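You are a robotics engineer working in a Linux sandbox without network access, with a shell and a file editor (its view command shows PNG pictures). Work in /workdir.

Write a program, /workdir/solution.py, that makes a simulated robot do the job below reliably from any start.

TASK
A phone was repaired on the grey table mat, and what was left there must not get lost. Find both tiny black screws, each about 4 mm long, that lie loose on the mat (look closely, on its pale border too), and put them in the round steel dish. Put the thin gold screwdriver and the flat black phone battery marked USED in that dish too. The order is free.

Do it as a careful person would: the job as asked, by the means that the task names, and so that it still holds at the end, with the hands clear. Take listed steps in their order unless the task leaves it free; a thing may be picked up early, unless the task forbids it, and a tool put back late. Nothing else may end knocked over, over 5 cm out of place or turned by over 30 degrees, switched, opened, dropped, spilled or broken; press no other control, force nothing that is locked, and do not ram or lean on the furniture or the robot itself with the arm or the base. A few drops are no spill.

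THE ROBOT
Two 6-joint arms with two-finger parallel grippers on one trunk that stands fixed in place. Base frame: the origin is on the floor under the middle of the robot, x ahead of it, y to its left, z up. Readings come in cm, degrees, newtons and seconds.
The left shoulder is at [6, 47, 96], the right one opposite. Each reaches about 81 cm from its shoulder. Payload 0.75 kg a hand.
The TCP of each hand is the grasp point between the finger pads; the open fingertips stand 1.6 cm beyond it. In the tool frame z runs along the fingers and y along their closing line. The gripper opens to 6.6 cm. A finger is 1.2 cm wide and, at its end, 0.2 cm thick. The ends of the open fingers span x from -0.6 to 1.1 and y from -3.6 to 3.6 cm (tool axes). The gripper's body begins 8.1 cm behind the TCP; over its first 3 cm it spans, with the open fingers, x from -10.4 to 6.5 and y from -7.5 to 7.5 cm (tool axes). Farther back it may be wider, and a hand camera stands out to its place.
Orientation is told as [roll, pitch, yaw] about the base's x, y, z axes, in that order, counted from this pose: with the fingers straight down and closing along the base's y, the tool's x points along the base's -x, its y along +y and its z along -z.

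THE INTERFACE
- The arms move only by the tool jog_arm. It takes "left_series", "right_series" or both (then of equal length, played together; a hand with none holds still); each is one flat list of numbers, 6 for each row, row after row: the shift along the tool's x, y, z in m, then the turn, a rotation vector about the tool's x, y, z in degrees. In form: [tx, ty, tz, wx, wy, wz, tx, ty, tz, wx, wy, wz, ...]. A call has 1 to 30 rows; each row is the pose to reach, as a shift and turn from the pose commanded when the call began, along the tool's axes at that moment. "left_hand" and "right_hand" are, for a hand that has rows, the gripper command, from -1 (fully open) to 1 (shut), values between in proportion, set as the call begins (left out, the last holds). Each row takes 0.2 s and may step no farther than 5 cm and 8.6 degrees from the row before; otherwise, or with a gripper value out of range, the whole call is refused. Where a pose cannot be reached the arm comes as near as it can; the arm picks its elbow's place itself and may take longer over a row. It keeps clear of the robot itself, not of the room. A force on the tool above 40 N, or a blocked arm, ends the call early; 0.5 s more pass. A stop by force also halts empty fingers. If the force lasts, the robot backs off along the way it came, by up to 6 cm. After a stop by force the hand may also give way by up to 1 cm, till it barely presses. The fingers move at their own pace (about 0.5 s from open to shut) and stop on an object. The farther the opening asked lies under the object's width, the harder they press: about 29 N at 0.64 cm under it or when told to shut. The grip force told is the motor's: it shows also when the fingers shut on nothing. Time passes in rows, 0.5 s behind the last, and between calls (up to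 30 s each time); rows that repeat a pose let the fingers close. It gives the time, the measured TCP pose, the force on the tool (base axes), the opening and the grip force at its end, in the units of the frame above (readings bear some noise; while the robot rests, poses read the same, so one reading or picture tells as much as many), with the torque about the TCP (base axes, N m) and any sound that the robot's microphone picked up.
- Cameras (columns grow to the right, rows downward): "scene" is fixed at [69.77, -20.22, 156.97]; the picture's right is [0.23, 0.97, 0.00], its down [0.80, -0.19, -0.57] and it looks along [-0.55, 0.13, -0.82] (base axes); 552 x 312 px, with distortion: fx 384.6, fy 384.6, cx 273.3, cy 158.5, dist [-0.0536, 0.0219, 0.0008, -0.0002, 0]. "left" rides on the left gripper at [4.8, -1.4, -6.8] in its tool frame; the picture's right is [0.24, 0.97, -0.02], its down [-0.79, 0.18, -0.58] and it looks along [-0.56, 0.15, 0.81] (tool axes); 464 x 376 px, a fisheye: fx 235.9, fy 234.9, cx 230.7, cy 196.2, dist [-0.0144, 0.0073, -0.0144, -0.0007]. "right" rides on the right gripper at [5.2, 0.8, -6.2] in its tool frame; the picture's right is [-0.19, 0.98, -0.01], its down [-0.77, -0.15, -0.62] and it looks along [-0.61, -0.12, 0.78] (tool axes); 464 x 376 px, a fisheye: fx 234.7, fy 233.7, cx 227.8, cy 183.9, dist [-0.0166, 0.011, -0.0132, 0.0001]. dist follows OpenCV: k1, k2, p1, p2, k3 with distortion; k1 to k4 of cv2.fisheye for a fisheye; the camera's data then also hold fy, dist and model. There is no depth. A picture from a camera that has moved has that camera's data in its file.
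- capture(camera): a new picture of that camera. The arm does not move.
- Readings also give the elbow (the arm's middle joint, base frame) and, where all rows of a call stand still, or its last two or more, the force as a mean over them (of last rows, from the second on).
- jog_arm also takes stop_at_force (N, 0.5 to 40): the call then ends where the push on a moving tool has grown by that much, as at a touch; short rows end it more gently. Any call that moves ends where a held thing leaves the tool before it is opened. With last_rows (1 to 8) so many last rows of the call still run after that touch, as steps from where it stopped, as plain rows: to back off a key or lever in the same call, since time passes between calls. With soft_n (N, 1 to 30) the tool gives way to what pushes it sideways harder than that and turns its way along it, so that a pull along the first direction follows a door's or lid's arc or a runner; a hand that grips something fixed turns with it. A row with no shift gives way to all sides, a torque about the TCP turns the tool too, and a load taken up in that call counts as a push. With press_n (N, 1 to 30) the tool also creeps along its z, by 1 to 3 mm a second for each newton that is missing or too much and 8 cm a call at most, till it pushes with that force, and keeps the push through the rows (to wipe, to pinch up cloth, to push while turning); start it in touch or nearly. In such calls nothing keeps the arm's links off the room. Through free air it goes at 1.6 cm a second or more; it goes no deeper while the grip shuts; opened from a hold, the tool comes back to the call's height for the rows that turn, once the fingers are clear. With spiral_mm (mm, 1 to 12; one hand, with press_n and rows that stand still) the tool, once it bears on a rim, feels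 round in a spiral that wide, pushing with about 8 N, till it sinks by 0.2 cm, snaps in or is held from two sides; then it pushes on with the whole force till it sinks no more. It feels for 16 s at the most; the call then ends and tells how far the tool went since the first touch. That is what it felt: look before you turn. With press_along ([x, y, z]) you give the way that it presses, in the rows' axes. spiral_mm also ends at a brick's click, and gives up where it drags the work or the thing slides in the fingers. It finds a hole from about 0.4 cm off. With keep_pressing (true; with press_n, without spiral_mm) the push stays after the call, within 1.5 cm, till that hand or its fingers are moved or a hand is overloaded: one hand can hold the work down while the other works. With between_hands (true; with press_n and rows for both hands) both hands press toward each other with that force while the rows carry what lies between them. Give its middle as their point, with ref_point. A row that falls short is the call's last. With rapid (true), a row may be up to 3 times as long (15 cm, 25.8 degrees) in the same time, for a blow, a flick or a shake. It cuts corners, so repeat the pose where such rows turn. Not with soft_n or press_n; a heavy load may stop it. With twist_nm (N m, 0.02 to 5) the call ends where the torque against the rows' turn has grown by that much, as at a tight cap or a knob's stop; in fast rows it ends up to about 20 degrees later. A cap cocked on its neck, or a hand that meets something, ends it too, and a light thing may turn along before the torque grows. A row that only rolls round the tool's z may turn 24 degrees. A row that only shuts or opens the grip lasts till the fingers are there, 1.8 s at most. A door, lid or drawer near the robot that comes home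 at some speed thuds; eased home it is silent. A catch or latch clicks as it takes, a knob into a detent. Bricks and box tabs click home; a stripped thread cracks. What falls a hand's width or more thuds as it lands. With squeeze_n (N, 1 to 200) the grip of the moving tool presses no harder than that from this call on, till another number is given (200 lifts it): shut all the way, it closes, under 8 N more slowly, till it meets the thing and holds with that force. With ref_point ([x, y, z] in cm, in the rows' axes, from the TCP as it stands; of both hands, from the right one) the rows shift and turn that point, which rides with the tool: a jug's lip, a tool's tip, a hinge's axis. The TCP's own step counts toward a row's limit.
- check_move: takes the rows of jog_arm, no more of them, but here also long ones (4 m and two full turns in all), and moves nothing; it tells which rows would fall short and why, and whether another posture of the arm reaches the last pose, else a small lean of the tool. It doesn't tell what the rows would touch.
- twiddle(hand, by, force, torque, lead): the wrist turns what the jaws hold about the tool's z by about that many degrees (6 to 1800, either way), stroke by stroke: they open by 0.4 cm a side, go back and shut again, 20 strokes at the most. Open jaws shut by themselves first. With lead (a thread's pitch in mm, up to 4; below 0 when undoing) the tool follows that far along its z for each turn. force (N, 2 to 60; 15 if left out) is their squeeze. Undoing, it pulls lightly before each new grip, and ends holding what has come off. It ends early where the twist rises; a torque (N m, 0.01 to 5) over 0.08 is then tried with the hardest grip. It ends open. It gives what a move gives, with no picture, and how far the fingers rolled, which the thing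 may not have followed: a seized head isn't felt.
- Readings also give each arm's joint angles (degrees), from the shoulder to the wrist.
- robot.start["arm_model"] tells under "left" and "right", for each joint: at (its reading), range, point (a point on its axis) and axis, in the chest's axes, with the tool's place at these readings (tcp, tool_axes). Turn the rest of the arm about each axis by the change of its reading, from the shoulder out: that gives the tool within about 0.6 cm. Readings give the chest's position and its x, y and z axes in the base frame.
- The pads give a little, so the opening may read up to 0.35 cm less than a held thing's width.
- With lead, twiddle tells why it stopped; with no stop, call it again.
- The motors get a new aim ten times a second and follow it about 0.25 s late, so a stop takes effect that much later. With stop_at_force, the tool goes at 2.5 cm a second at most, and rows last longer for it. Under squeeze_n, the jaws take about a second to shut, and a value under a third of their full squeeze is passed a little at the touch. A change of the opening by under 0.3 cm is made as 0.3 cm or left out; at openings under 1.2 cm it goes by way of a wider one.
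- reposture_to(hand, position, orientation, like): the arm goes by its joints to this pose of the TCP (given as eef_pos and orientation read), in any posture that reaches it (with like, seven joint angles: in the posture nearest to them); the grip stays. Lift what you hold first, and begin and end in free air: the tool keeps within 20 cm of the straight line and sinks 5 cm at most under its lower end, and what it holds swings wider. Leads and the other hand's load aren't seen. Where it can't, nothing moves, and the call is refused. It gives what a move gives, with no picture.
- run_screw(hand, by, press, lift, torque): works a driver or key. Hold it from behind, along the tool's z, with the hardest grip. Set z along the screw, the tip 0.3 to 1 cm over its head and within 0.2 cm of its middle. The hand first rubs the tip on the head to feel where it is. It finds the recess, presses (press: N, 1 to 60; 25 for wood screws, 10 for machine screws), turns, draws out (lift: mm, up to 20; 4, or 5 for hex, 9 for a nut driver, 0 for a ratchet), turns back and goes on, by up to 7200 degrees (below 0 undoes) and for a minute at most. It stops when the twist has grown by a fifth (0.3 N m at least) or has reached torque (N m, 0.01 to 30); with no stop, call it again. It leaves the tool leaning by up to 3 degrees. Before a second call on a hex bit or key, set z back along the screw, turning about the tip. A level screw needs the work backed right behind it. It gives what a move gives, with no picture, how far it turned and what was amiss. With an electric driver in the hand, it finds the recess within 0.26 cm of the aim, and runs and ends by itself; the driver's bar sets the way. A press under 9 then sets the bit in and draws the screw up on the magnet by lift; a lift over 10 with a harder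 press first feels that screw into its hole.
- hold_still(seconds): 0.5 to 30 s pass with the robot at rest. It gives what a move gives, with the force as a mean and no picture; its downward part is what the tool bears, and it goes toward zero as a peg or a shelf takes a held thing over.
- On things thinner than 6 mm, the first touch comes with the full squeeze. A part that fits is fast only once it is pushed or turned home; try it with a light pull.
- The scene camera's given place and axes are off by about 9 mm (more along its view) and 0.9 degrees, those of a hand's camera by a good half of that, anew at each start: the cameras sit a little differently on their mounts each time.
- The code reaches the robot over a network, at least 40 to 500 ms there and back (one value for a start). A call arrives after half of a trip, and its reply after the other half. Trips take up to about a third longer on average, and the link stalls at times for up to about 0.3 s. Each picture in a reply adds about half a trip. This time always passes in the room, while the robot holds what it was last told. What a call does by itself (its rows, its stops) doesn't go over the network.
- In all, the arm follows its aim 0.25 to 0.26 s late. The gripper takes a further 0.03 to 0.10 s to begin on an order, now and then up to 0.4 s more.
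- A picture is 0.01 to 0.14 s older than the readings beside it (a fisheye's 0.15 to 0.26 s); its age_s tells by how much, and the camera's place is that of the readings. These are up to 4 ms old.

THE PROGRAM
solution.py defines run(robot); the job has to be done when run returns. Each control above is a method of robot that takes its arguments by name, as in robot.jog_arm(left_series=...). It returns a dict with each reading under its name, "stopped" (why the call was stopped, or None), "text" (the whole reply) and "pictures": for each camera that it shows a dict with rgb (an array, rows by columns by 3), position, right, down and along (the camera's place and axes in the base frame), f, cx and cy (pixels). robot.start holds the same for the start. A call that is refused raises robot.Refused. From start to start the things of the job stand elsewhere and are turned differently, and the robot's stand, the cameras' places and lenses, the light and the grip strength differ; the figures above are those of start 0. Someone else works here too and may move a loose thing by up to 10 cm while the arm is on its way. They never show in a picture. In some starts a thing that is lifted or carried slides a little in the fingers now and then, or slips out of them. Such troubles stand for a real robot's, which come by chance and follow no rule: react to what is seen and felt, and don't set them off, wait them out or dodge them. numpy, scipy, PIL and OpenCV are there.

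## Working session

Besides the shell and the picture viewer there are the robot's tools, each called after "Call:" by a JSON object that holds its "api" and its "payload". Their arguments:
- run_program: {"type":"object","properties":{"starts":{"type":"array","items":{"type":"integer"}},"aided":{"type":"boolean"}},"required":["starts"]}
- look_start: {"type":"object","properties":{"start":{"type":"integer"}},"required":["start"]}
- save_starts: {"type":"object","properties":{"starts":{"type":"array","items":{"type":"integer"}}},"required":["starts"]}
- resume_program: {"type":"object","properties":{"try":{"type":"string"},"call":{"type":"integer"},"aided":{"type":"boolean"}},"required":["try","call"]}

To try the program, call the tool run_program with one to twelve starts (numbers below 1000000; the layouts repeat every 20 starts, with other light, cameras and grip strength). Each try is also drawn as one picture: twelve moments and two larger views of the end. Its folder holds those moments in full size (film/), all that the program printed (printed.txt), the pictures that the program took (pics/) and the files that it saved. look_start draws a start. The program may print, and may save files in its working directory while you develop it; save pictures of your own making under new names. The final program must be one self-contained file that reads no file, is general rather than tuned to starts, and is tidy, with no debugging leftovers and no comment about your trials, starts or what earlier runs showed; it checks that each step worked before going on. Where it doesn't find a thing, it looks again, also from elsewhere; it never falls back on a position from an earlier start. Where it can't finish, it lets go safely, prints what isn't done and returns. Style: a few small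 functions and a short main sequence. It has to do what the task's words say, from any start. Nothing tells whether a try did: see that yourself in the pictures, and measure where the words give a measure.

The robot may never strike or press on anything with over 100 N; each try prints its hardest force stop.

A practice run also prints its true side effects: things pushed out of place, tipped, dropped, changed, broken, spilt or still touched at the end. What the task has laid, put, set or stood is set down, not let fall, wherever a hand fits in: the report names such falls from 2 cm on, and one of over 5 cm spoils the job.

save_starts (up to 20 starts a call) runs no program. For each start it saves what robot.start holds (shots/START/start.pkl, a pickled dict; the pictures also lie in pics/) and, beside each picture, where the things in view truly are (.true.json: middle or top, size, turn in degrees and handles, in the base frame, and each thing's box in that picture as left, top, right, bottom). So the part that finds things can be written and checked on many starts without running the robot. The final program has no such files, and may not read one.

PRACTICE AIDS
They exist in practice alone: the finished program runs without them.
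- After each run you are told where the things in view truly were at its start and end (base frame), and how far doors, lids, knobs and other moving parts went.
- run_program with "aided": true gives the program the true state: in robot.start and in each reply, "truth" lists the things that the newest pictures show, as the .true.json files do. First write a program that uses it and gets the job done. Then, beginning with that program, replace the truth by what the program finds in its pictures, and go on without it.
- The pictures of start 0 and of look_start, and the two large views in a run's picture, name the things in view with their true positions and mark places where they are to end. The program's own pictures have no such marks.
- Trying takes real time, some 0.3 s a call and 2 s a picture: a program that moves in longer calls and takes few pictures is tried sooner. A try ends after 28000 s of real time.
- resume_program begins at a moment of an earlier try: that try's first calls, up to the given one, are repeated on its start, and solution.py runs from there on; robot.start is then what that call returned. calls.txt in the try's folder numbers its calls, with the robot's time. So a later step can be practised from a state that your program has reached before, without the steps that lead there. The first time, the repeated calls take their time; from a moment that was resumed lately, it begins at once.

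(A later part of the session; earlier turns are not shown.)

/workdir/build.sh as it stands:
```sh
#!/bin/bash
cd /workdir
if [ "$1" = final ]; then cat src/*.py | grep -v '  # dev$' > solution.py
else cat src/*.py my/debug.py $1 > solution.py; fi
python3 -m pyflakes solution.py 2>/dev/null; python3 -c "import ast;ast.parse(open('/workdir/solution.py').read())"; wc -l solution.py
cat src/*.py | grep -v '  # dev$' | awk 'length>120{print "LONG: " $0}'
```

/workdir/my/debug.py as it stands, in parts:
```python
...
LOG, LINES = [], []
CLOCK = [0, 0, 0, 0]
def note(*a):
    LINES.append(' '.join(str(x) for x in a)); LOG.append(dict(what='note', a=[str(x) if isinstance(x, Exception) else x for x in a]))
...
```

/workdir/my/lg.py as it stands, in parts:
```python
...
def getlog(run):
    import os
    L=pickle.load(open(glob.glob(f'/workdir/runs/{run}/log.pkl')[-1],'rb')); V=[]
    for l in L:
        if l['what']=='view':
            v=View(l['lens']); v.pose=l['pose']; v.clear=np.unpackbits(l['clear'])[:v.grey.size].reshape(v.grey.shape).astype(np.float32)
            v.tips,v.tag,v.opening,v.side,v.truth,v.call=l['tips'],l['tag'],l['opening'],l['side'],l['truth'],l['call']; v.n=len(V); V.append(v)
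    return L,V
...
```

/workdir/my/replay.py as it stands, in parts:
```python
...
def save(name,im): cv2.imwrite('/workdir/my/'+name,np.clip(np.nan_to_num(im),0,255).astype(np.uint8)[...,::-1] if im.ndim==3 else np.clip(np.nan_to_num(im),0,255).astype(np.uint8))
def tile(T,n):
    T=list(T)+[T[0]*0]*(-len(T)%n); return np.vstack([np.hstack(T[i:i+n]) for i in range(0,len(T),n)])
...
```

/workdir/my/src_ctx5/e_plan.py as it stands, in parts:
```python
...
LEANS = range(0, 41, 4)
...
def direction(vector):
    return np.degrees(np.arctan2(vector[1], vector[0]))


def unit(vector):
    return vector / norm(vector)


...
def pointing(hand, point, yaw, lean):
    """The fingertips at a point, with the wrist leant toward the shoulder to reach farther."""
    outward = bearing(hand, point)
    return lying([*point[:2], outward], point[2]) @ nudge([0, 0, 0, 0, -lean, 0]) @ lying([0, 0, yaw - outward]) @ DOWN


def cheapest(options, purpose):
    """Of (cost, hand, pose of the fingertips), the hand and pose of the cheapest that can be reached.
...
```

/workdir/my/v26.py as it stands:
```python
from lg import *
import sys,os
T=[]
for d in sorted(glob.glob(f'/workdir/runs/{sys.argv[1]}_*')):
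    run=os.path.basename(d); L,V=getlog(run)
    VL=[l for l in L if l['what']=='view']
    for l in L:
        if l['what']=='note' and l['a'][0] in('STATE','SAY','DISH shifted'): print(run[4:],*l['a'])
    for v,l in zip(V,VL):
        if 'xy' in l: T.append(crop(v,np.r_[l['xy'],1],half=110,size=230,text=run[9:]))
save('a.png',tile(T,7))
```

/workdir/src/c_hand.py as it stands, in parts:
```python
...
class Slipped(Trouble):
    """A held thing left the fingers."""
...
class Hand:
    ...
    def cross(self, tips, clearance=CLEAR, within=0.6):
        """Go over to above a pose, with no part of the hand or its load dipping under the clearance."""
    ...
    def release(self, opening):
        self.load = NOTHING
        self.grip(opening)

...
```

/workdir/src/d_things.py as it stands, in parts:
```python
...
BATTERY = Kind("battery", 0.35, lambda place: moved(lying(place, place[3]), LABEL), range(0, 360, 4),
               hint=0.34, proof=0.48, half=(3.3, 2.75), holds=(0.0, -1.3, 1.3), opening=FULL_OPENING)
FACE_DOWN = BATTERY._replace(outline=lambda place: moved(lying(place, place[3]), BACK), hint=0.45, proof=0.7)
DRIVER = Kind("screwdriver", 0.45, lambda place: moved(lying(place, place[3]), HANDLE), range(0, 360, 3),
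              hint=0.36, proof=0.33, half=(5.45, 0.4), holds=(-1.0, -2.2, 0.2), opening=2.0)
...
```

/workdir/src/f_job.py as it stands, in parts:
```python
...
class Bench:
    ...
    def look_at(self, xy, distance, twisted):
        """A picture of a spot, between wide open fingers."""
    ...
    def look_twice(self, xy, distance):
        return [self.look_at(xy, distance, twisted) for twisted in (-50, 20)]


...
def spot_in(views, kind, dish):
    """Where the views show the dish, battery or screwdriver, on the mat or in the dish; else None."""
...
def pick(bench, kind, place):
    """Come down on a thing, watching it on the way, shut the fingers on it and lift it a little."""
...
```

Call:
{"api": "run_program", "payload": {"starts": [7,27,1,12], "aided": true}}

```text
start 7: the program ran to its end; ended at 636 s after 339 calls; force stops 0; side effects: none; picture: runs/028_start7/film.png
truly, at the start (base frame, cm): steel parts dish middle [42.6, -1.5, 78.8], turned 140.0 degrees; precision screwdriver middle [42.8, 15.4, 76.9], turned 61.0 degrees; used phone battery middle [50.7, -20.7, 76.7], turned 92.0 degrees; screwdriver swivel cap middle [47.6, 12.8, 76.9], turned to 0.0 degrees (shut 0.0, open 360.0); table mat middle [52.7, 1.2, 76.4], turned -94.0 degrees; red glasses middle [52.8, 22.2, 78.4], turned -63.0 degrees; red glasses left arm middle [53.3, 22.0, 77.1], turned to -0.0 degrees (shut 0.0, open 84.0); red glasses right arm middle [53.1, 22.8, 77.0], turned to -0.0 degrees (shut 0.0, open 84.0); black glasses middle [60.0, 20.1, 78.4], turned -50.0 degrees; black glasses left arm middle [60.6, 20.0, 77.1], turned to -0.0 degrees (shut 0.0, open 84.0); black glasses right arm middle [60.2, 20.8, 77.0], turned to -0.0 degrees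 (shut 0.0, open 84.0); green phone middle [64.0, -2.9, 77.0], turned 174.0 degrees
truly, at the end (base frame, cm): steel parts dish middle [42.7, -1.3, 78.8], turned 144.0 degrees; precision screwdriver middle [42.8, 15.4, 76.9], turned 61.0 degrees; used phone battery middle [49.5, -15.2, 77.0], turned 120.0 degrees; red glasses middle [52.8, 22.2, 78.4], turned -63.0 degrees; red glasses right arm middle [53.1, 22.8, 77.0], turned to -0.0 degrees (shut 0.0, open 84.0); red glasses left arm middle [53.3, 22.0, 77.1], turned to -0.0 degrees (shut 0.0, open 84.0)
truly, parts that move: screwdriver swivel cap turns from 0 (shut) to 360 (open) degrees: 0 at the start, 0 to 0 on the way, -0 at the end; red glasses left arm turns from 0 (shut) to 84 (open) degrees: -0 at the start, -0 to -0 on the way, -0 at the end; red glasses right arm turns from 0 (shut) to 84 (open) degrees: -0 at the start, -0 to -0 on the way, -0 at the end; black glasses left arm turns from 0 (shut) to 84 (open) degrees: -0 at the start, -0 to -0 on the way, -0 at the end; black glasses right arm turns from 0 (shut) to 84 (open) degrees: -0 at the start, -0 to -0 on the way, -0 at the end; phone volume rocker turns from 0 (shut) to 3 (open) degrees: -0 at the start, -0 to -0 on the way, 0 at the end; phone power button slides from 0 (shut) to 1 (open) mm: -0 at the start, -0 to -0 on the way, -0 at the end; glasses case lid turns from 0 (shut) to 95 (open) degrees: -0 at the start, -0 to -0 on the way, -0 at the end
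the battery is no longer where it was seen
the battery is no longer where it was seen
the battery is no longer where it was seen
the battery is no longer where it was seen
the battery is no longer where it was seen
the battery is no longer where it was seen
the battery is no longer where it was seen
the battery is no longer where it was seen

start 27: the program ran to its end; ended at 1766 s after 1036 calls; force stops 0; side effects: parts dish was pushed out of place; picture: runs/028_start27/film.png
truly, at the start (base frame, cm): steel parts dish middle [42.6, -1.5, 78.8], turned 140.0 degrees; precision screwdriver middle [42.8, 15.4, 76.9], turned 61.0 degrees; used phone battery middle [50.7, -20.7, 76.7], turned 92.0 degrees; table mat middle [52.7, 1.2, 76.4], turned -94.0 degrees; red glasses middle [52.8, 22.2, 78.4], turned -63.0 degrees; red glasses left arm middle [53.3, 22.0, 77.1], turned to -0.0 degrees (shut 0.0, open 84.0); red glasses right arm middle [53.1, 22.8, 77.0], turned to -0.0 degrees (shut 0.0, open 84.0); black glasses middle [60.0, 20.1, 78.4], turned -50.0 degrees; black glasses left arm middle [60.6, 20.0, 77.1], turned to -0.0 degrees (shut 0.0, open 84.0); black glasses right arm middle [60.2, 20.8, 77.0], turned to -0.0 degrees (shut 0.0, open 84.0); green phone middle [64.0, -2.9, 77.0], turned 174.0 degrees
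truly, at the end (base frame, cm): steel parts dish middle [40.2, 2.5, 78.8], turned 180.0 degrees; precision screwdriver middle [42.9, 15.5, 76.9], turned 61.0 degrees; used phone battery middle [48.5, -14.2, 77.0], turned -170.0 degrees; red glasses middle [52.9, 22.2, 78.4], turned -63.0 degrees; red glasses right arm middle [53.2, 22.8, 76.9], turned to -0.0 degrees (shut 0.0, open 84.0); red glasses left arm middle [53.4, 22.0, 77.1], turned to -0.0 degrees (shut 0.0, open 84.0)
truly, parts that move: red glasses left arm turns from 0 (shut) to 84 (open) degrees: -0 at the start, -0 to -0 on the way, -0 at the end; red glasses right arm turns from 0 (shut) to 84 (open) degrees: -0 at the start, -0 to -0 on the way, -0 at the end; black glasses left arm turns from 0 (shut) to 84 (open) degrees: -0 at the start, -0 to -0 on the way, -0 at the end; black glasses right arm turns from 0 (shut) to 84 (open) degrees: -0 at the start, -0 to -0 on the way, -0 at the end; screwdriver swivel cap turns from 0 (shut) to 360 (open) degrees: -0 at the start, -0 to -0 on the way, -0 at the end; phone volume rocker turns from 0 (shut) to 3 (open) degrees: -0 at the start, -0 to -0 on the way, 0 at the end; phone power button slides from 0 (shut) to 1 (open) mm: -0 at the start, -0 to -0 on the way, -0 at the end; glasses case lid turns from 0 (shut) to 95 (open) degrees: -0 at the start, -0 to -0 on the way, -0 at the end
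the battery is no longer where it was seen
the battery is no longer where it was seen
the battery is no longer where it was seen
the battery is no longer where it was seen

start 1: the program ran to its end; ended at 2268 s after 1309 calls; force stops 0; side effects: none; picture: runs/028_start1/film.png
truly, at the start (base frame, cm): steel parts dish middle [36.3, 1.0, 79.0], turned 40.0 degrees; precision screwdriver middle [34.7, 17.1, 77.4], turned 128.0 degrees; used phone battery middle [33.9, -13.4, 77.2], turned 161.0 degrees; table mat middle [44.1, 4.8, 76.9], turned -92.0 degrees; red glasses middle [43.4, 25.8, 78.8], turned -61.0 degrees; red glasses left arm middle [43.9, 25.6, 77.6], turned to -0.0 degrees (shut 0.0, open 84.0); red glasses right arm middle [43.7, 26.4, 77.4], turned to -0.0 degrees (shut 0.0, open 84.0); black glasses middle [50.7, 24.0, 78.8], turned -48.0 degrees; green phone middle [55.6, 1.2, 77.5], turned 176.0 degrees; black glasses left arm middle [51.2, 23.9, 77.6], turned to -0.0 degrees (shut 0.0, open 84.0); black glasses right arm middle [50.8, 24.7, 77.5], turned to -0.0 degrees (shut 0.0, open 84.0); black pry stick middle [71.5, -4.6, 77.1], turned -85.0 degrees
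truly, at the end (base frame, cm): steel parts dish middle [35.6, 4.1, 79.0], turned 44.0 degrees; precision screwdriver middle [34.9, 17.1, 77.4], turned 128.0 degrees; used phone battery middle [40.2, -7.4, 77.2], turned 81.0 degrees; red glasses middle [43.6, 25.8, 78.8], turned -61.0 degrees; red glasses right arm middle [43.8, 26.4, 77.4], turned to -0.0 degrees (shut 0.0, open 84.0); red glasses left arm middle [44.0, 25.6, 77.6], turned to -0.0 degrees (shut 0.0, open 84.0); black glasses middle [50.8, 24.0, 78.8], turned -48.0 degrees; screwdriver swivel cap middle [39.2, 20.5, 77.4], turned to 0.0 degrees (shut 0.0, open 360.0); black glasses right arm middle [51.0, 24.7, 77.5], turned to -0.0 degrees (shut 0.0, open 84.0); black glasses left arm middle [51.4, 24.0, 77.6], turned to -0.0 degrees (shut 0.0, open 84.0)
truly, parts that move: red glasses left arm turns from 0 (shut) to 84 (open) degrees: -0 at the start, -0 to -0 on the way, -0 at the end; red glasses right arm turns from 0 (shut) to 84 (open) degrees: -0 at the start, -0 to -0 on the way, -0 at the end; black glasses left arm turns from 0 (shut) to 84 (open) degrees: -0 at the start, -0 to -0 on the way, -0 at the end; black glasses right arm turns from 0 (shut) to 84 (open) degrees: -0 at the start, -0 to -0 on the way, -0 at the end; screwdriver swivel cap turns from 0 (shut) to 360 (open) degrees: -0 at the start, -0 to -0 on the way, 0 at the end; phone volume rocker turns from 0 (shut) to 3 (open) degrees: 0 at the start, 0 to 0 on the way, 0 at the end; glasses case lid turns from 0 (shut) to 95 (open) degrees: -0 at the start, -0 to -0 on the way, -0 at the end; phone power button slides from 0 (shut) to 1 (open) mm: -0 at the start, -0 to -0 on the way, -0 at the end

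start 12: the program ran to its end; ended at 1424 s after 893 calls; force stops 0; side effects: used phone battery was let fall 5 cm into its place; picture: runs/028_start12/film.png
truly, at the start (base frame, cm): steel parts dish middle [57.2, -49.9, 78.6], turned 59.0 degrees; precision screwdriver middle [62.6, -37.3, 76.9], turned 102.0 degrees; used phone battery middle [51.2, -64.0, 76.7], turned 154.0 degrees; table mat middle [63.9, -52.9, 76.4], turned -132.0 degrees
truly, at the end (base frame, cm): steel parts dish middle [56.5, -49.8, 78.6], turned 54.0 degrees; precision screwdriver middle [62.6, -37.3, 76.9], turned 102.0 degrees; used phone battery middle [54.2, -58.2, 76.7], turned 86.0 degrees; table mat middle [63.9, -52.9, 76.4], turned -132.0 degrees
truly, parts that move: red glasses left arm turns from 0 (shut) to 84 (open) degrees: -0 at the start, -0 to -0 on the way, -0 at the end; red glasses right arm turns from 0 (shut) to 84 (open) degrees: -0 at the start, -0 to -0 on the way, -0 at the end; black glasses left arm turns from 0 (shut) to 84 (open) degrees: -0 at the start, -0 to -0 on the way, -0 at the end; black glasses right arm turns from 0 (shut) to 84 (open) degrees: -0 at the start, -0 to -0 on the way, -0 at the end; screwdriver swivel cap turns from 0 (shut) to 360 (open) degrees: -0 at the start, -0 to -0 on the way, 0 at the end; phone volume rocker turns from 0 (shut) to 3 (open) degrees: -0 at the start, -0 to -0 on the way, 0 at the end; phone power button slides from 0 (shut) to 1 (open) mm: -0 at the start, -0 to -0 on the way, -0 at the end
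the right hand has lost what it held
the right hand has lost what it held
the right hand has lost what it held
the right hand has lost what it held
```

```bash
cd /workdir && cp my/final_ctx5a.py solution.py && cd my && python3 v26.py 028 | cut -c1-110 | sed 's/STATE //' | uniq
```

```text
start1 drop 2.2 [[34.4, -9.2, 79.2]] [[36.3, 1.0, 79.0]]
start1 DISH shifted [0.3  2.28] [0.23 1.89]
start1 laid [[40.1, -10.6, 77.2]] [[36.6, 3.1, 79.0]]
start1 found False [ -3.4 -15.7 246.8   0.3]
start1 DISH shifted [-0.27 -2.28] [-0.39 -2.42]
start1 drop 1.9 [[35.0, -9.2, 79.4]] [[36.1, 0.7, 79.0]]
start1 DISH shifted [0.3  2.28] [0.17 1.99]
start1 laid [[40.4, -9.4, 77.2]] [[36.4, 2.8, 79.0]]
start1 found False [ -3.1 -14.5 262.5   0.3]
start1 DISH shifted [ 0.  -2.3] [-0.55 -2.19]
start1 drop 1.6 [[33.8, -8.9, 79.5]] [[35.8, 0.6, 79.0]]
start1 DISH shifted [0.3  2.28] [-0.14  1.99]
start1 laid [[39.8, -9.4, 77.2]] [[35.7, 2.8, 79.0]]
start1 found False [ -3.7 -14.5 261.3   0.3]
start1 DISH shifted [ 0.93 -2.11] [ 0.3  -2.02]
start1 drop 1.3 [[34.9, -9.3, 77.2]] [[35.9, 0.7, 79.0]]
start1 found False [ -8.6 -14.6 185.9   0.3]
start1 DISH shifted [0.16 2.29] [-0.08  2.33]
start1 DISH shifted [ 0.57 -2.23] [ 0.51 -2.  ]
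start1 drop 1.1 [[35.5, -8.1, 79.7]] [[36.4, 1.1, 79.0]]
start1 DISH shifted [0.3  2.28] [-0.    2.24]
start1 laid [[40.7, -7.9, 77.2]] [[36.4, 3.4, 79.0]]
start1 found False [ -2.9 -13.1 262.9   0.3]
start1 DISH shifted [ 0.03 -2.3 ] [-0.47 -2.4 ]
start1 drop 0.8 [[34.3, -7.6, 80.3]] [[35.9, 1.0, 79.0]]
start1 DISH shifted [0.3  2.28] [-0.44  2.2 ]
start1 laid [[39.6, -9.2, 77.2]] [[35.6, 3.4, 79.0]]
start1 found False [ -4.  -14.4 230.7   0.3]
start1 DISH shifted [ 0.91 -2.11] [ 0.5  -1.95]
start1 drop 0.5 [[36.1, -7.7, 79.8]] [[36.0, 1.4, 79.0]]
start1 DISH shifted [0.3  2.28] [-0.08  2.09]
start1 laid [[40.2, -7.7, 77.2]] [[36.0, 3.6, 79.0]]
start1 found False [ -3.4 -12.9 263.4   0.3]
start1 DISH shifted [ 0.51 -2.24] [ 0.51 -1.81]
start1 drop 0.2 [[33.6, -6.9, 79.8]] [[36.4, 1.8, 79.0]]
start1 DISH shifted [0.3  2.28] [0.04 2.31]
start1 laid [[40.8, -7.0, 77.2]] [[36.6, 4.2, 79.0]]
start1 found False [ -2.9 -12.2 263.8   0.3]
start1 DISH shifted [ 0.  -2.3] [-0.65 -2.3 ]
start1 drop -0.1 [[34.9, -7.1, 79.4]] [[35.9, 2.0, 79.0]]
start1 DISH shifted [0.3  2.28] [-0.36  2.02]
start1 laid [[40.2, -7.4, 77.2]] [[35.6, 4.1, 79.0]]
start1 found False [ -3.4 -12.7 173.5   0.2]
start12 drop 2.0 [[53.4, -57.6, 78.8]] [[57.2, -49.9, 78.6]]
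start12 DISH shifted [-0.73  2.18] [-0.56  1.51]
start12 laid [[48.2, -54.3, 76.7]] [[57.8, -48.4, 78.6]]
start12 found False [-10.5 -11.7 198.5   0.3]
start12 DISH shifted [ 0.81 -2.15] [ 0.54 -1.97]
start12 SAY the right hand has lost what it held
start12 drop 1.4 [[53.2, -57.8, 78.9]] [[56.8, -50.2, 78.6]]
start12 DISH shifted [-0.73  2.18] [-0.67  1.91]
start12 laid [[48.0, -54.5, 76.7]] [[57.6, -48.4, 78.6]]
start12 found False [-10.5 -12.  199.    0.3]
start12 DISH shifted [ 0.96 -2.09] [ 0.59 -1.93]
start12 SAY the right hand has lost what it held
start12 drop 1.0 [[54.3, -57.6, 79.1]] [[56.8, -50.2, 78.6]]
start12 DISH shifted [-0.73  2.18] [-0.77  1.59]
start12 laid [[48.5, -53.0, 76.7]] [[57.3, -48.5, 78.6]]
start12 found False [-11.1 -10.5 188.9   0.2]
start12 DISH shifted [ 1.41 -1.81] [ 1.39 -0.97]
start12 drop 0.7 [[53.0, -56.9, 78.9]] [[57.7, -50.2, 78.6]]
start12 DISH shifted [-0.73  2.18] [-0.06  1.87]
start12 laid [[49.5, -54.1, 76.7]] [[59.0, -48.7, 78.6]]
start12 found False [ -9.7 -10.7 190.5   0.3]
start12 SAY the right hand has lost what it held
start12 DISH shifted [-0.56 -2.23] [-0.23 -2.27]
start12 drop -0.0 [[53.3, -57.2, 79.0]] [[57.3, -50.3, 78.6]]
start12 DISH shifted [-0.73  2.18] [-0.17  1.84]
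start12 laid [[49.2, -53.8, 76.7]] [[58.4, -48.8, 78.6]]
start12 found False [-10.2 -10.7 191.8   0.3]
start12 DISH shifted [-0.22 -2.29] [-0.77 -2.01]
start12 SAY the right hand has lost what it held
start27 drop 2.1 [[45.5, -9.7, 79.4]] [[42.6, -1.5, 78.8]]
start27 DISH shifted [-1.04  2.05] [-1.25  2.16]
start27 laid [[39.5, -10.3, 76.7]] [[41.5, 0.9, 78.8]]
start27 found False [-12.  -12.6 292.    0.2]
start27 DISH shifted [ 1.11 -2.02] [ 0.59 -1.96]
start27 drop 1.7 [[44.1, -9.4, 79.1]] [[41.9, -1.1, 78.8]]
start27 DISH shifted [-1.04  2.05] [-1.16  2.25]
start27 laid [[50.5, -4.7, 76.7]] [[41.0, 1.4, 78.8]]
start27 found False [ -1.6  -6.1 203.9   0.2]
start27 DISH shifted [-1.73  0.81] [-1.51  1.44]
start27 DISH shifted [ 1.42 -1.81] [ 0.88 -1.57]
start27 DISH shifted [ 1.55 -1.7 ] [ 0.9  -1.85]
start27 drop 1.7 [[43.4, -9.3, 78.9]] [[41.1, -0.6, 78.8]]
start27 DISH shifted [-1.04  2.05] [-0.93  2.36]
start27 laid [[50.4, -7.9, 76.7]] [[40.5, 2.0, 78.8]]
start27 found False [ -1.4  -9.5 183.4   0.2]
start27 DISH shifted [ 1.36 -1.85] [ 0.96 -1.15]
start27 drop 1.2 [[46.8, -6.1, 78.9]] [[41.4, 0.8, 78.8]]
start27 DISH shifted [-1.04  2.05] [-1.19  2.28]
start27 laid [[50.6, -3.8, 76.7]] [[40.4, 3.3, 78.8]]
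start27 found False [ -1.6  -5.3 214.1   0.2]
start27 DISH shifted [-1.64  0.82] [-1.62  1.25]
start27 DISH shifted [ 1.34 -1.87] [ 0.86 -1.26]
start27 DISH shifted [ 1.36 -1.86] [ 0.96 -1.7 ]
start27 SAY the battery is no longer where it was seen
start27 drop -0.1 [[43.5, -6.7, 79.3]] [[40.5, 1.6, 78.8]]
start27 DISH shifted [-1.04  2.05] [-1.2   2.45]
start27 laid [[49.3, -4.0, 76.7]] [[39.6, 4.3, 78.8]]
start27 found False [ -3.1  -5.7 284.9   0.3]
start27 DISH shifted [ 1.24 -1.94] [ 0.68 -1.77]
start27 SAY the battery is no longer where it was seen
start7 drop 1.8 [[47.4, -9.1, 78.9]] [[42.6, -1.5, 78.8]]
start7 DISH shifted [-1.03  2.06] [-0.48  2.05]
start7 laid [[40.6, -11.5, 76.7]] [[42.2, 0.8, 78.8]]
start7 found False [-10.9 -13.7 213.7   0.3]
start7 DISH shifted [ 0.55 -2.23] [ 0.69 -2.04]
start7 SAY the battery is no longer where it was seen
```

```bash
cd /workdir && grep -e 'sight battery' -e SAY runs/028_start7/trace.txt | tail -8; grep -e 'sight battery' -e SAY runs/028_start27/trace.txt | tail -8; cd my && cat > v28.py <<'E'
from lg import *
T=[]
for run in ('028_start7','028_start27','028_start1','028_start12'):
    L,V=getlog(run)
    H=[v for v in V if v.tag=='held']
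    T.append(H[0].rgb.copy())
    if run in ('028_start7','028_start27'): T+=[V[-5].rgb.copy(),V[-1].rgb.copy()]
save('a.png',cv2.resize(tile(T,4),None,fx=.8,fy=.8,interpolation=cv2.INTER_AREA))
E
python3 v28.py
```

```text
sight battery 1 [ -1.76 -16.64 213.76   0.28] 0.61 1.0
sight battery 1 [ -1.76 -16.61 213.67   0.3 ] 0.46 1.0
SAY the battery is no longer where it was seen
sight battery 2 [ -1.7  -16.65 214.17   0.28] 0.82 1.0
sight battery 1 [ -1.74 -16.64 213.78   0.28] 0.64 1.0
sight battery 1 [ -1.74 -16.62 213.74   0.31] 0.45 1.0
SAY the battery is no longer where it was seen
sight battery 2 [ -1.7  -16.67 214.11   0.29] 0.8 1.0
sight battery 2 [ -3.05  -5.69 284.91   0.29] 0.85 1.0
sight battery 1 [ -3.02  -5.62 284.99   0.21] 0.75 1.0
sight battery 1 [ -3.02  -5.62 285.12   0.2 ] 0.79 1.0
sight battery 2 [ -2.87 -15.91 285.02   0.33] 0.93 1.0
sight battery 1 [ -2.94 -15.85 284.46   0.27] 0.56 1.0
sight battery 1 [ -2.93 -15.81 284.49   0.25] 0.44 1.0
SAY the battery is no longer where it was seen
sight battery 2 [ -2.88 -15.92 284.99   0.32] 0.93 1.0
```

View /workdir/my/a.png

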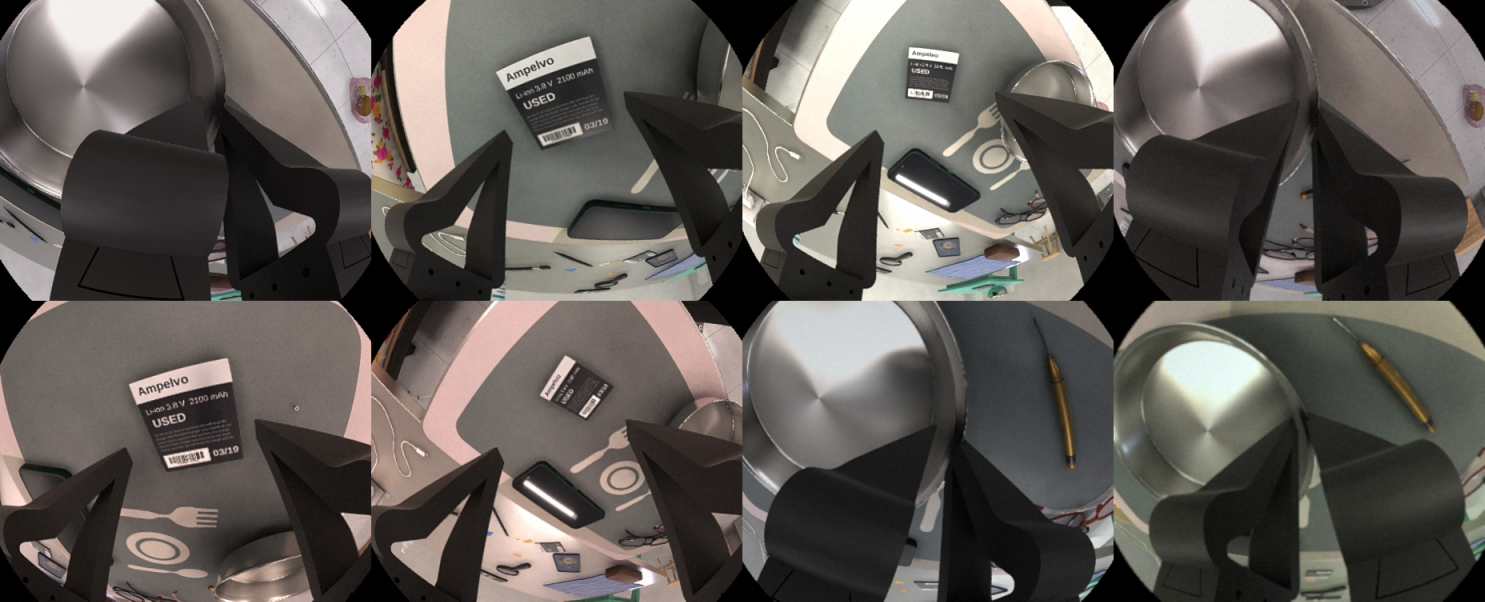

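```bash
cd /workdir && cat > my/x7.py <<'E'
# dev experiment: whole job, but the battery is dropped till it lies face down, and the screwdriver once at the rim
_put = put
DROPS = {'battery': 1, 'screwdriver': 2, 'screw': 0}
def state(name):
    return [(t['centre']) for t in CLOCK[1] or [] if name in t['name'] and 'new' not in t['name'].lower()]
def shot(bench, xy, tag, name):
    bench.look_at(xy, 11, -10); LOG[-1]['tag'] = tag; LOG[-1]['xy'] = xy
    note('STATE', tag, state(name), state('dish'))
def quick(bench):
    views = bench.look_twice(bench.last_seen['battery'], 13)
    for kind in (BATTERY, FACE_DOWN):
        place = spot_in(views, kind, bench.dish)
        if place is not None: return kind, place
    return BATTERY, None
def drop(bench, kind, off, up, yaws):
    hand, dish = bench.hand, bench.dish; out = unit(bench.taken_at[:2, 3] - dish[:2]); xy = dish[:2] + (dish[2] + off) * out
    tips = cheapest(((lean, hand, pointing(hand, np.r_[xy, 3], direction(out) + yaw, lean)) for lean in LEANS for yaw in yaws), 'x')[1]
    hand.cross(tips, dish[3] + up, within=0.3); hand.release(kind.opening)
    shot(bench, xy, 'drop', 'used phone' if kind.name == 'battery' else 'precision'); return xy
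def put(bench, kind):
    if not DROPS[kind.name]: return _put(bench, kind)
    DROPS[kind.name] -= 1
    if kind is DRIVER:
        drop(bench, kind, *((1.5, 1.1, (0, 180)), (1.2, 1.1, (55, 235)))[DROPS[kind.name]]); raise Slipped('dropped')
    for up in (4, 3, 5, 3.5, 4.5, 2.5):
        bench.last_seen['battery'] = drop(bench, kind, 2.2, up, (90, 270))
        face, place = quick(bench)
        if face is FACE_DOWN or place is None: break
        pick(bench, face, place)
    raise Slipped('dropped')
E
./build.sh my/x7.py
```

```text
1199 solution.py
```

Call:
{"api": "run_program", "payload": {"starts": [7,4,16,9], "aided": true}}

```text
start 7: the program ran to its end; ended at 938 s after 547 calls; force stops 0; side effects: none; picture: runs/029_start7/film.png
truly, at the start (base frame, cm): steel parts dish middle [42.6, -1.5, 78.8], turned 140.0 degrees; precision screwdriver middle [42.8, 15.4, 76.9], turned 61.0 degrees; used phone battery middle [50.7, -20.7, 76.7], turned 92.0 degrees; screwdriver swivel cap middle [47.6, 12.8, 76.9], turned to 0.0 degrees (shut 0.0, open 360.0); table mat middle [52.7, 1.2, 76.4], turned -94.0 degrees; red glasses middle [52.8, 22.2, 78.4], turned -63.0 degrees; red glasses left arm middle [53.3, 22.0, 77.1], turned to -0.0 degrees (shut 0.0, open 84.0); red glasses right arm middle [53.1, 22.8, 77.0], turned to -0.0 degrees (shut 0.0, open 84.0); black glasses middle [60.0, 20.1, 78.4], turned -50.0 degrees; black glasses left arm middle [60.6, 20.0, 77.1], turned to -0.0 degrees (shut 0.0, open 84.0); black glasses right arm middle [60.2, 20.8, 77.0], turned to -0.0 degrees (shut 0.0, open 84.0); green phone middle [64.0, -2.9, 77.0], turned 174.0 degrees
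truly, at the end (base frame, cm): steel parts dish middle [42.0, 0.4, 78.8], turned 140.0 degrees; precision screwdriver middle [41.7, 1.2, 78.8], turned 38.0 degrees; used phone battery middle [42.9, 0.0, 78.2], turned -40.0 degrees; red glasses middle [52.9, 22.2, 78.4], turned -63.0 degrees; red glasses right arm middle [53.1, 22.8, 76.9], turned to -0.0 degrees (shut 0.0, open 84.0); red glasses left arm middle [53.3, 22.0, 77.1], turned to -0.0 degrees (shut 0.0, open 84.0)
truly, parts that move: screwdriver swivel cap turns from 0 (shut) to 360 (open) degrees: 0 at the start, -48.3 to 173.7 on the way, 173.6 at the end; red glasses left arm turns from 0 (shut) to 84 (open) degrees: -0 at the start, -0 to -0 on the way, -0 at the end; red glasses right arm turns from 0 (shut) to 84 (open) degrees: -0 at the start, -0 to -0 on the way, -0 at the end; black glasses left arm turns from 0 (shut) to 84 (open) degrees: -0 at the start, -0 to -0 on the way, -0 at the end; black glasses right arm turns from 0 (shut) to 84 (open) degrees: -0 at the start, -0 to -0 on the way, -0 at the end; phone volume rocker turns from 0 (shut) to 3 (open) degrees: -0 at the start, -0 to -0 on the way, 0 at the end; phone power button slides from 0 (shut) to 1 (open) mm: -0 at the start, -0 to -0 on the way, -0 at the end; glasses case lid turns from 0 (shut) to 95 (open) degrees: -0 at the start, -0 to -0 on the way, -0 at the end
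dropped
the battery was not found
the battery was not found
dropped
dropped
the fingers did not get the screwdriver
All four things are in the dish.

start 4: the program ran to its end; ended at 1027 s after 582 calls; force stops 0; side effects: old battery was dropped, not set down; used phone battery was let fall 8 cm into its place; picture: runs/029_start4/film.png
truly, at the start (base frame, cm): steel parts dish middle [41.9, 3.0, 79.6], turned 165.0 degrees; precision screwdriver middle [36.7, 18.9, 77.9], turned -57.0 degrees; used phone battery middle [46.4, -13.7, 77.7], turned -167.0 degrees; screwdriver swivel cap middle [32.1, 16.0, 77.9], turned to -0.0 degrees (shut 0.0, open 360.0); table mat middle [46.1, 9.4, 77.4], turned -86.0 degrees; red glasses middle [43.3, 30.2, 79.3], turned -55.0 degrees; red glasses left arm middle [43.8, 30.0, 78.1], turned to -0.0 degrees (shut 0.0, open 84.0); green phone middle [57.9, 7.0, 78.0], turned -179.0 degrees; red glasses right arm middle [43.5, 30.8, 77.9], turned to -0.0 degrees (shut 0.0, open 84.0); black glasses middle [50.7, 29.1, 79.4], turned -42.0 degrees; black glasses left arm middle [51.3, 29.1, 78.1], turned to -0.0 degrees (shut 0.0, open 84.0); black glasses right arm middle [50.8, 29.9, 78.0], turned to -0.0 degrees (shut 0.0, open 84.0)
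truly, at the end (base frame, cm): steel parts dish middle [40.6, 7.3, 79.6], turned 165.0 degrees; precision screwdriver middle [41.1, 6.7, 79.3], turned -142.0 degrees; used phone battery middle [41.8, -4.0, 77.7], turned 104.0 degrees; red glasses middle [43.4, 30.2, 79.3], turned -55.0 degrees; red glasses right arm middle [43.5, 30.8, 77.9], turned to -0.0 degrees (shut 0.0, open 84.0); red glasses left arm middle [43.8, 30.1, 78.1], turned to -0.0 degrees (shut 0.0, open 84.0); black glasses middle [50.8, 29.1, 79.4], turned -42.0 degrees; black glasses right arm middle [50.9, 29.9, 78.0], turned to -0.0 degrees (shut 0.0, open 84.0); black glasses left arm middle [51.4, 29.1, 78.1], turned to -0.0 degrees (shut 0.0, open 84.0); glasses case lid middle [66.9, 49.4, 80.5], turned to -0.0 degrees (shut 0.0, open 95.0)
truly, parts that move: screwdriver swivel cap turns from 0 (shut) to 360 (open) degrees: -0 at the start, -23.9 to 1.3 on the way, -23.9 at the end; red glasses left arm turns from 0 (shut) to 84 (open) degrees: -0 at the start, -0 to -0 on the way, -0 at the end; red glasses right arm turns from 0 (shut) to 84 (open) degrees: -0 at the start, -0 to -0 on the way, -0 at the end; black glasses left arm turns from 0 (shut) to 84 (open) degrees: -0 at the start, -0 to -0 on the way, -0 at the end; black glasses right arm turns from 0 (shut) to 84 (open) degrees: -0 at the start, -0 to -0 on the way, -0 at the end; glasses case lid turns from 0 (shut) to 95 (open) degrees: -0 at the start, -0 to -0 on the way, -0 at the end; phone volume rocker turns from 0 (shut) to 3 (open) degrees: -0 at the start, -0 to -0 on the way, 0 at the end; phone power button slides from 0 (shut) to 1 (open) mm: -0 at the start, -0 to -0 on the way, -0 at the end
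dropped
the battery was not found
the dish is in the way and may not be shifted any farther
dropped
dropped
the screwdriver was not found
the dish is in the way and may not be shifted any farther
the dish is in the way and may not be shifted any farther
Not done: battery

start 16: the program ran to its end; ended at 753 s after 468 calls; force stops 0; side effects: precision screwdriver was let fall 3 cm into its place; picture: runs/029_start16/film.png
truly, at the start (base frame, cm): steel parts dish middle [50.1, 54.9, 78.9], turned 53.0 degrees; precision screwdriver middle [40.7, 63.8, 77.0], turned 175.0 degrees; used phone battery middle [64.8, 51.7, 76.8], turned -31.0 degrees; table mat middle [56.1, 65.8, 76.5], turned -46.0 degrees; red glasses middle [40.4, 79.8, 78.5], turned -15.0 degrees; red glasses left arm middle [40.9, 79.9, 77.2], turned to -0.0 degrees (shut 0.0, open 84.0); red glasses right arm middle [40.1, 80.3, 77.1], turned to -0.0 degrees (shut 0.0, open 84.0)
truly, at the end (base frame, cm): steel parts dish middle [50.1, 54.9, 78.9], turned 52.0 degrees; precision screwdriver middle [50.1, 55.4, 78.9], turned -20.0 degrees; used phone battery middle [50.6, 54.4, 78.3], turned -115.0 degrees; screwdriver swivel cap middle [48.2, 50.3, 78.9], turned to 129.3 degrees (shut 0.0, open 360.0); table mat middle [56.1, 65.8, 76.5], turned -46.0 degrees
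truly, parts that move: red glasses left arm turns from 0 (shut) to 84 (open) degrees: -0 at the start, -0 to -0 on the way, -0 at the end; red glasses right arm turns from 0 (shut) to 84 (open) degrees: -0 at the start, -0 to -0 on the way, -0 at the end; black glasses right arm turns from 0 (shut) to 84 (open) degrees: -0 at the start, -0 to -0 on the way, -0 at the end; black glasses left arm turns from 0 (shut) to 84 (open) degrees: -0 at the start, -0 to -0 on the way, -0 at the end; glasses case lid turns from 0 (shut) to 95 (open) degrees: -0 at the start, -0 to -0 on the way, -0 at the end; screwdriver swivel cap turns from 0 (shut) to 360 (open) degrees: 0 at the start, -1.2 to 129.5 on the way, 129.3 at the end; phone volume rocker turns from 0 (shut) to 3 (open) degrees: -0 at the start, -0 to -0 on the way, 0 at the end; phone power button slides from 0 (shut) to 1 (open) mm: -0 at the start, -0 to -0 on the way, -0 at the end
the left hand has lost what it held
the left hand has lost what it held
dropped
dropped
the screwdriver is no longer where it was seen
the fingers did not get the screwdriver
the screwdriver is no longer where it was seen
All four things are in the dish.

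start 9: the program ran to its end; ended at 949 s after 565 calls; force stops 0; side effects: none; picture: runs/029_start9/film.png
truly, at the start (base frame, cm): steel parts dish middle [38.8, 2.0, 78.7], turned 94.0 degrees; precision screwdriver middle [35.7, 15.1, 77.0], turned -65.0 degrees; used phone battery middle [32.8, -18.6, 76.8], turned 137.0 degrees; screwdriver swivel cap middle [30.7, 12.9, 77.0], turned to -0.0 degrees (shut 0.0, open 360.0); table mat middle [44.9, 7.4, 76.5], turned -85.0 degrees; red glasses middle [41.7, 28.2, 78.5], turned -54.0 degrees; red glasses left arm middle [42.1, 28.0, 77.2], turned to -0.0 degrees (shut 0.0, open 84.0); green phone middle [56.7, 5.3, 77.1], turned -177.0 degrees; red glasses right arm middle [41.8, 28.8, 77.0], turned to -0.0 degrees (shut 0.0, open 84.0); black glasses middle [49.1, 27.3, 78.4], turned -41.0 degrees; black glasses left arm middle [49.6, 27.3, 77.2], turned to -0.0 degrees (shut 0.0, open 84.0); black glasses right arm middle [49.1, 28.0, 77.0], turned to -0.0 degrees (shut 0.0, open 84.0); yellow sim card middle [68.7, 12.5, 76.4], turned -96.0 degrees; black pry stick middle [70.1, -4.6, 76.7], turned -81.0 degrees
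truly, at the end (base frame, cm): steel parts dish middle [37.3, -0.7, 78.7], turned 97.0 degrees; precision screwdriver middle [37.4, -0.7, 78.9], turned 36.0 degrees; used phone battery middle [39.1, -0.8, 78.2], turned 152.0 degrees; red glasses middle [41.7, 28.2, 78.5], turned -54.0 degrees; red glasses right arm middle [41.9, 28.8, 77.0], turned to -0.0 degrees (shut 0.0, open 84.0); red glasses left arm middle [42.2, 28.0, 77.2], turned to -0.0 degrees (shut 0.0, open 84.0); black glasses middle [49.1, 27.3, 78.4], turned -41.0 degrees; black glasses right arm middle [49.2, 28.0, 77.0], turned to -0.0 degrees (shut 0.0, open 84.0); black glasses left arm middle [49.7, 27.3, 77.2], turned to -0.0 degrees (shut 0.0, open 84.0); glasses case lid middle [64.8, 47.9, 79.7], turned to -0.0 degrees (shut 0.0, open 95.0); glasses case middle [64.9, 47.9, 77.3], turned -85.0 degrees
truly, parts that move: screwdriver swivel cap turns from 0 (shut) to 360 (open) degrees: -0 at the start, -130.8 to 0.4 on the way, -128.8 at the end; red glasses left arm turns from 0 (shut) to 84 (open) degrees: -0 at the start, -0 to -0 on the way, -0 at the end; red glasses right arm turns from 0 (shut) to 84 (open) degrees: -0 at the start, -0 to -0 on the way, -0 at the end; black glasses left arm turns from 0 (shut) to 84 (open) degrees: -0 at the start, -0 to -0 on the way, -0 at the end; black glasses right arm turns from 0 (shut) to 84 (open) degrees: -0 at the start, -0 to -0 on the way, -0 at the end; glasses case lid turns from 0 (shut) to 95 (open) degrees: -0 at the start, -0 to -0 on the way, -0 at the end; phone volume rocker turns from 0 (shut) to 3 (open) degrees: 0 at the start, 0 to 0 on the way, 0 at the end; phone power button slides from 0 (shut) to 1 (open) mm: -0 at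 the start, -0 to -0 on the way, -0 at the end
dropped
the battery was not found
dropped
dropped
the screwdriver was not found
All four things are in the dish.
```

```bash
cd /workdir && cp my/final_ctx5a.py solution.py && cd my && python3 v26.py 029 | cut -c1-110 | sed 's/STATE //' | grep -v SAY; cp a.png b.png; python3 end.py 029 >/dev/null
```

```text
start16 drop [[43.0, 60.7, 77.0]] [[50.1, 54.9, 78.9]]
start16 drop [[43.4, 60.2, 80.3]] [[50.1, 54.9, 78.9]]
start4 drop [[43.6, -7.7, 77.7]] [[41.9, 2.9, 79.6]]
start4 DISH shifted [-0.19  2.29] [-0.81  2.2 ]
start4 drop [[41.7, -4.7, 79.9]] [[41.0, 5.4, 79.6]]
start4 DISH shifted [-0.39  1.83] [-0.18  1.86]
start4 drop [[40.1, 18.0, 77.9]] [[40.8, 7.4, 79.6]]
start4 drop [[39.8, 15.6, 82.0]] [[40.8, 7.4, 79.6]]
start4 DISH shifted [ 0.3  -2.28] [ 0.15 -1.59]
start4 DISH shifted [0.06 1.66] [-0.29  1.65]
start7 drop [[49.2, -14.6, 76.7]] [[42.6, -1.5, 78.8]]
start7 DISH shifted [-1.04  2.05] [-0.94  1.81]
start7 drop [[42.5, 10.4, 76.9]] [[41.8, 0.5, 78.8]]
start7 drop [[44.2, 12.1, 79.0]] [[41.8, 0.5, 78.8]]
start9 drop [[36.1, -7.3, 78.9]] [[38.8, 2.0, 78.7]]
start9 DISH shifted [0.81 2.15] [-0.06  1.77]
start9 drop [[40.1, 12.7, 77.0]] [[38.6, 3.9, 78.7]]
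start9 DISH shifted [-0.47 -2.25] [-0.87 -2.1 ]
start9 drop [[38.5, 9.6, 81.2]] [[37.9, 1.5, 78.7]]
start9 DISH shifted [-0.38 -2.27] [-0.7  -1.98]
```

View /workdir/my/b.png

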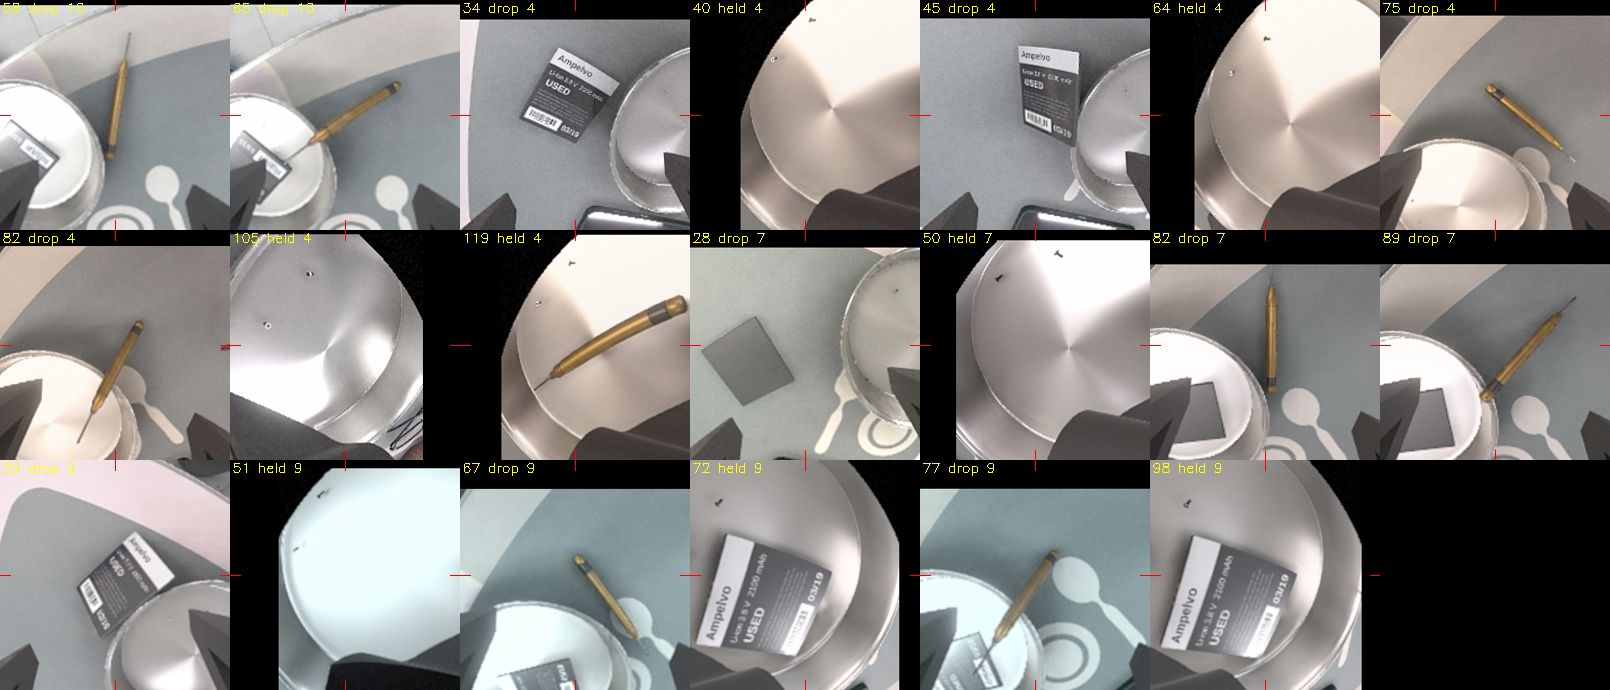

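```bash
cd /workdir; awk '/SAY the battery was not found/{f=1} f{print} /SAY the dish is in the way/{exit}' runs/029_start4/trace.txt | grep -v -e view -e 'locate' -e 'sight dish' | sed 's/lag \[[^]]*\]//' | tail -24 | cut -c1-120
```

```text
    call298 t516 r n2 [  4.04 -10.51   7.58] tilt 24  el 54 fz -3.8 F 21 op 2.17 G
    call299 t518 r n6 [  3.56 -10.88   4.5 ] tilt 23  el 57 fz 5.5 F 7 op 2.17 
    call300 t520 r n5 [  3.47 -10.77   2.34] tilt 23  el 57 fz 3.9 F 22 op 2.17 
    call301 t521 r n4 [  3.9  -10.74   1.54] tilt 24  el 57 fz 4.2 F 6 op 2.17 
    call302 t523 r n4 [  3.87 -10.57   0.9 ] tilt 24  el 57 fz 4.2 F 5 op 2.17 
    call303 t524 r n1 [  3.89 -10.55   0.87] tilt 24  el 57 fz 4.9 F 6 op 2.17 
    call304 t524 r n1 [  3.87 -10.54   0.75] tilt 24  el 57 fz 5.2 F 5 op 2.17 
    call305 t525 r n1 [  3.88 -10.52   0.75] tilt 24  el 57 fz 4.5 F 5 op 2.17 
    call306 t526 r n1 [  3.88 -10.52   0.52] tilt 24  el 57 fz 5.4 F 6 op 2.17 
    call307 t527 r n1 [  3.9  -10.52   0.52] tilt 24  el 57 fz 5.2 F 6 op 2.17 
    call308 t528 r n1 [  3.9  -10.52   0.51] tilt 24  el 57 fz 7.6 F 9 op 2.2 
    call309 t529 r n1 [  3.94 -10.49   0.52] tilt 24  el 57 fz 6.9 F 7 op 2.2 
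    call310 t530 r n1 [  3.95 -10.47   0.54] tilt 24  el 57 fz 5.8 F 18 op 2.17 
    call311 t531 r n5 [  3.89 -10.54   1.69] tilt 24  el 57 fz -7.9 F 21 op 2.17 
    call312 t534 r n9 [  3.75 -10.61   6.5 ] tilt 24  el 55 fz -7.9 F 8 op 2.17 
    call313 t538 r n16 [-2.24 -7.27 11.3 ] tilt 22  el 55 fz -6.8 F 9 op 2.17 
    call314 t539 r n4 [-2.3  -7.33  9.63] tilt 22  el 57 fz 5.7 F 7 op 2.17 
    call315 t543 r n14 [-8.03 -5.51 12.33] tilt 20  el 61 fz 0.0 F 26 op 2.17 
    call316 t545 r n2 [-8.05 -5.6  12.3 ] tilt 20  el 61 fz -3.8 F 12 op 6.6 G
    call318 t550 r n19 [-7.95 -5.46 12.46] tilt 20  el 61 fz -1.6 F 19 op 6.6 
    call320 t555 r n21 [ -8.39 -13.89  13.18] tilt 4  el 63 fz -1.8 F 23 op 6.6 
    call322 t560 r n19 [ -8.58 -14.01  13.2 ] tilt 4  el 63 fz 0.0 F 19 op 6.6 
sight battery 2 [ -4.91 -13.3  189.97   0.24] 0.93 1.0
SAY the dish is in the way and may not be shifted any farther
```

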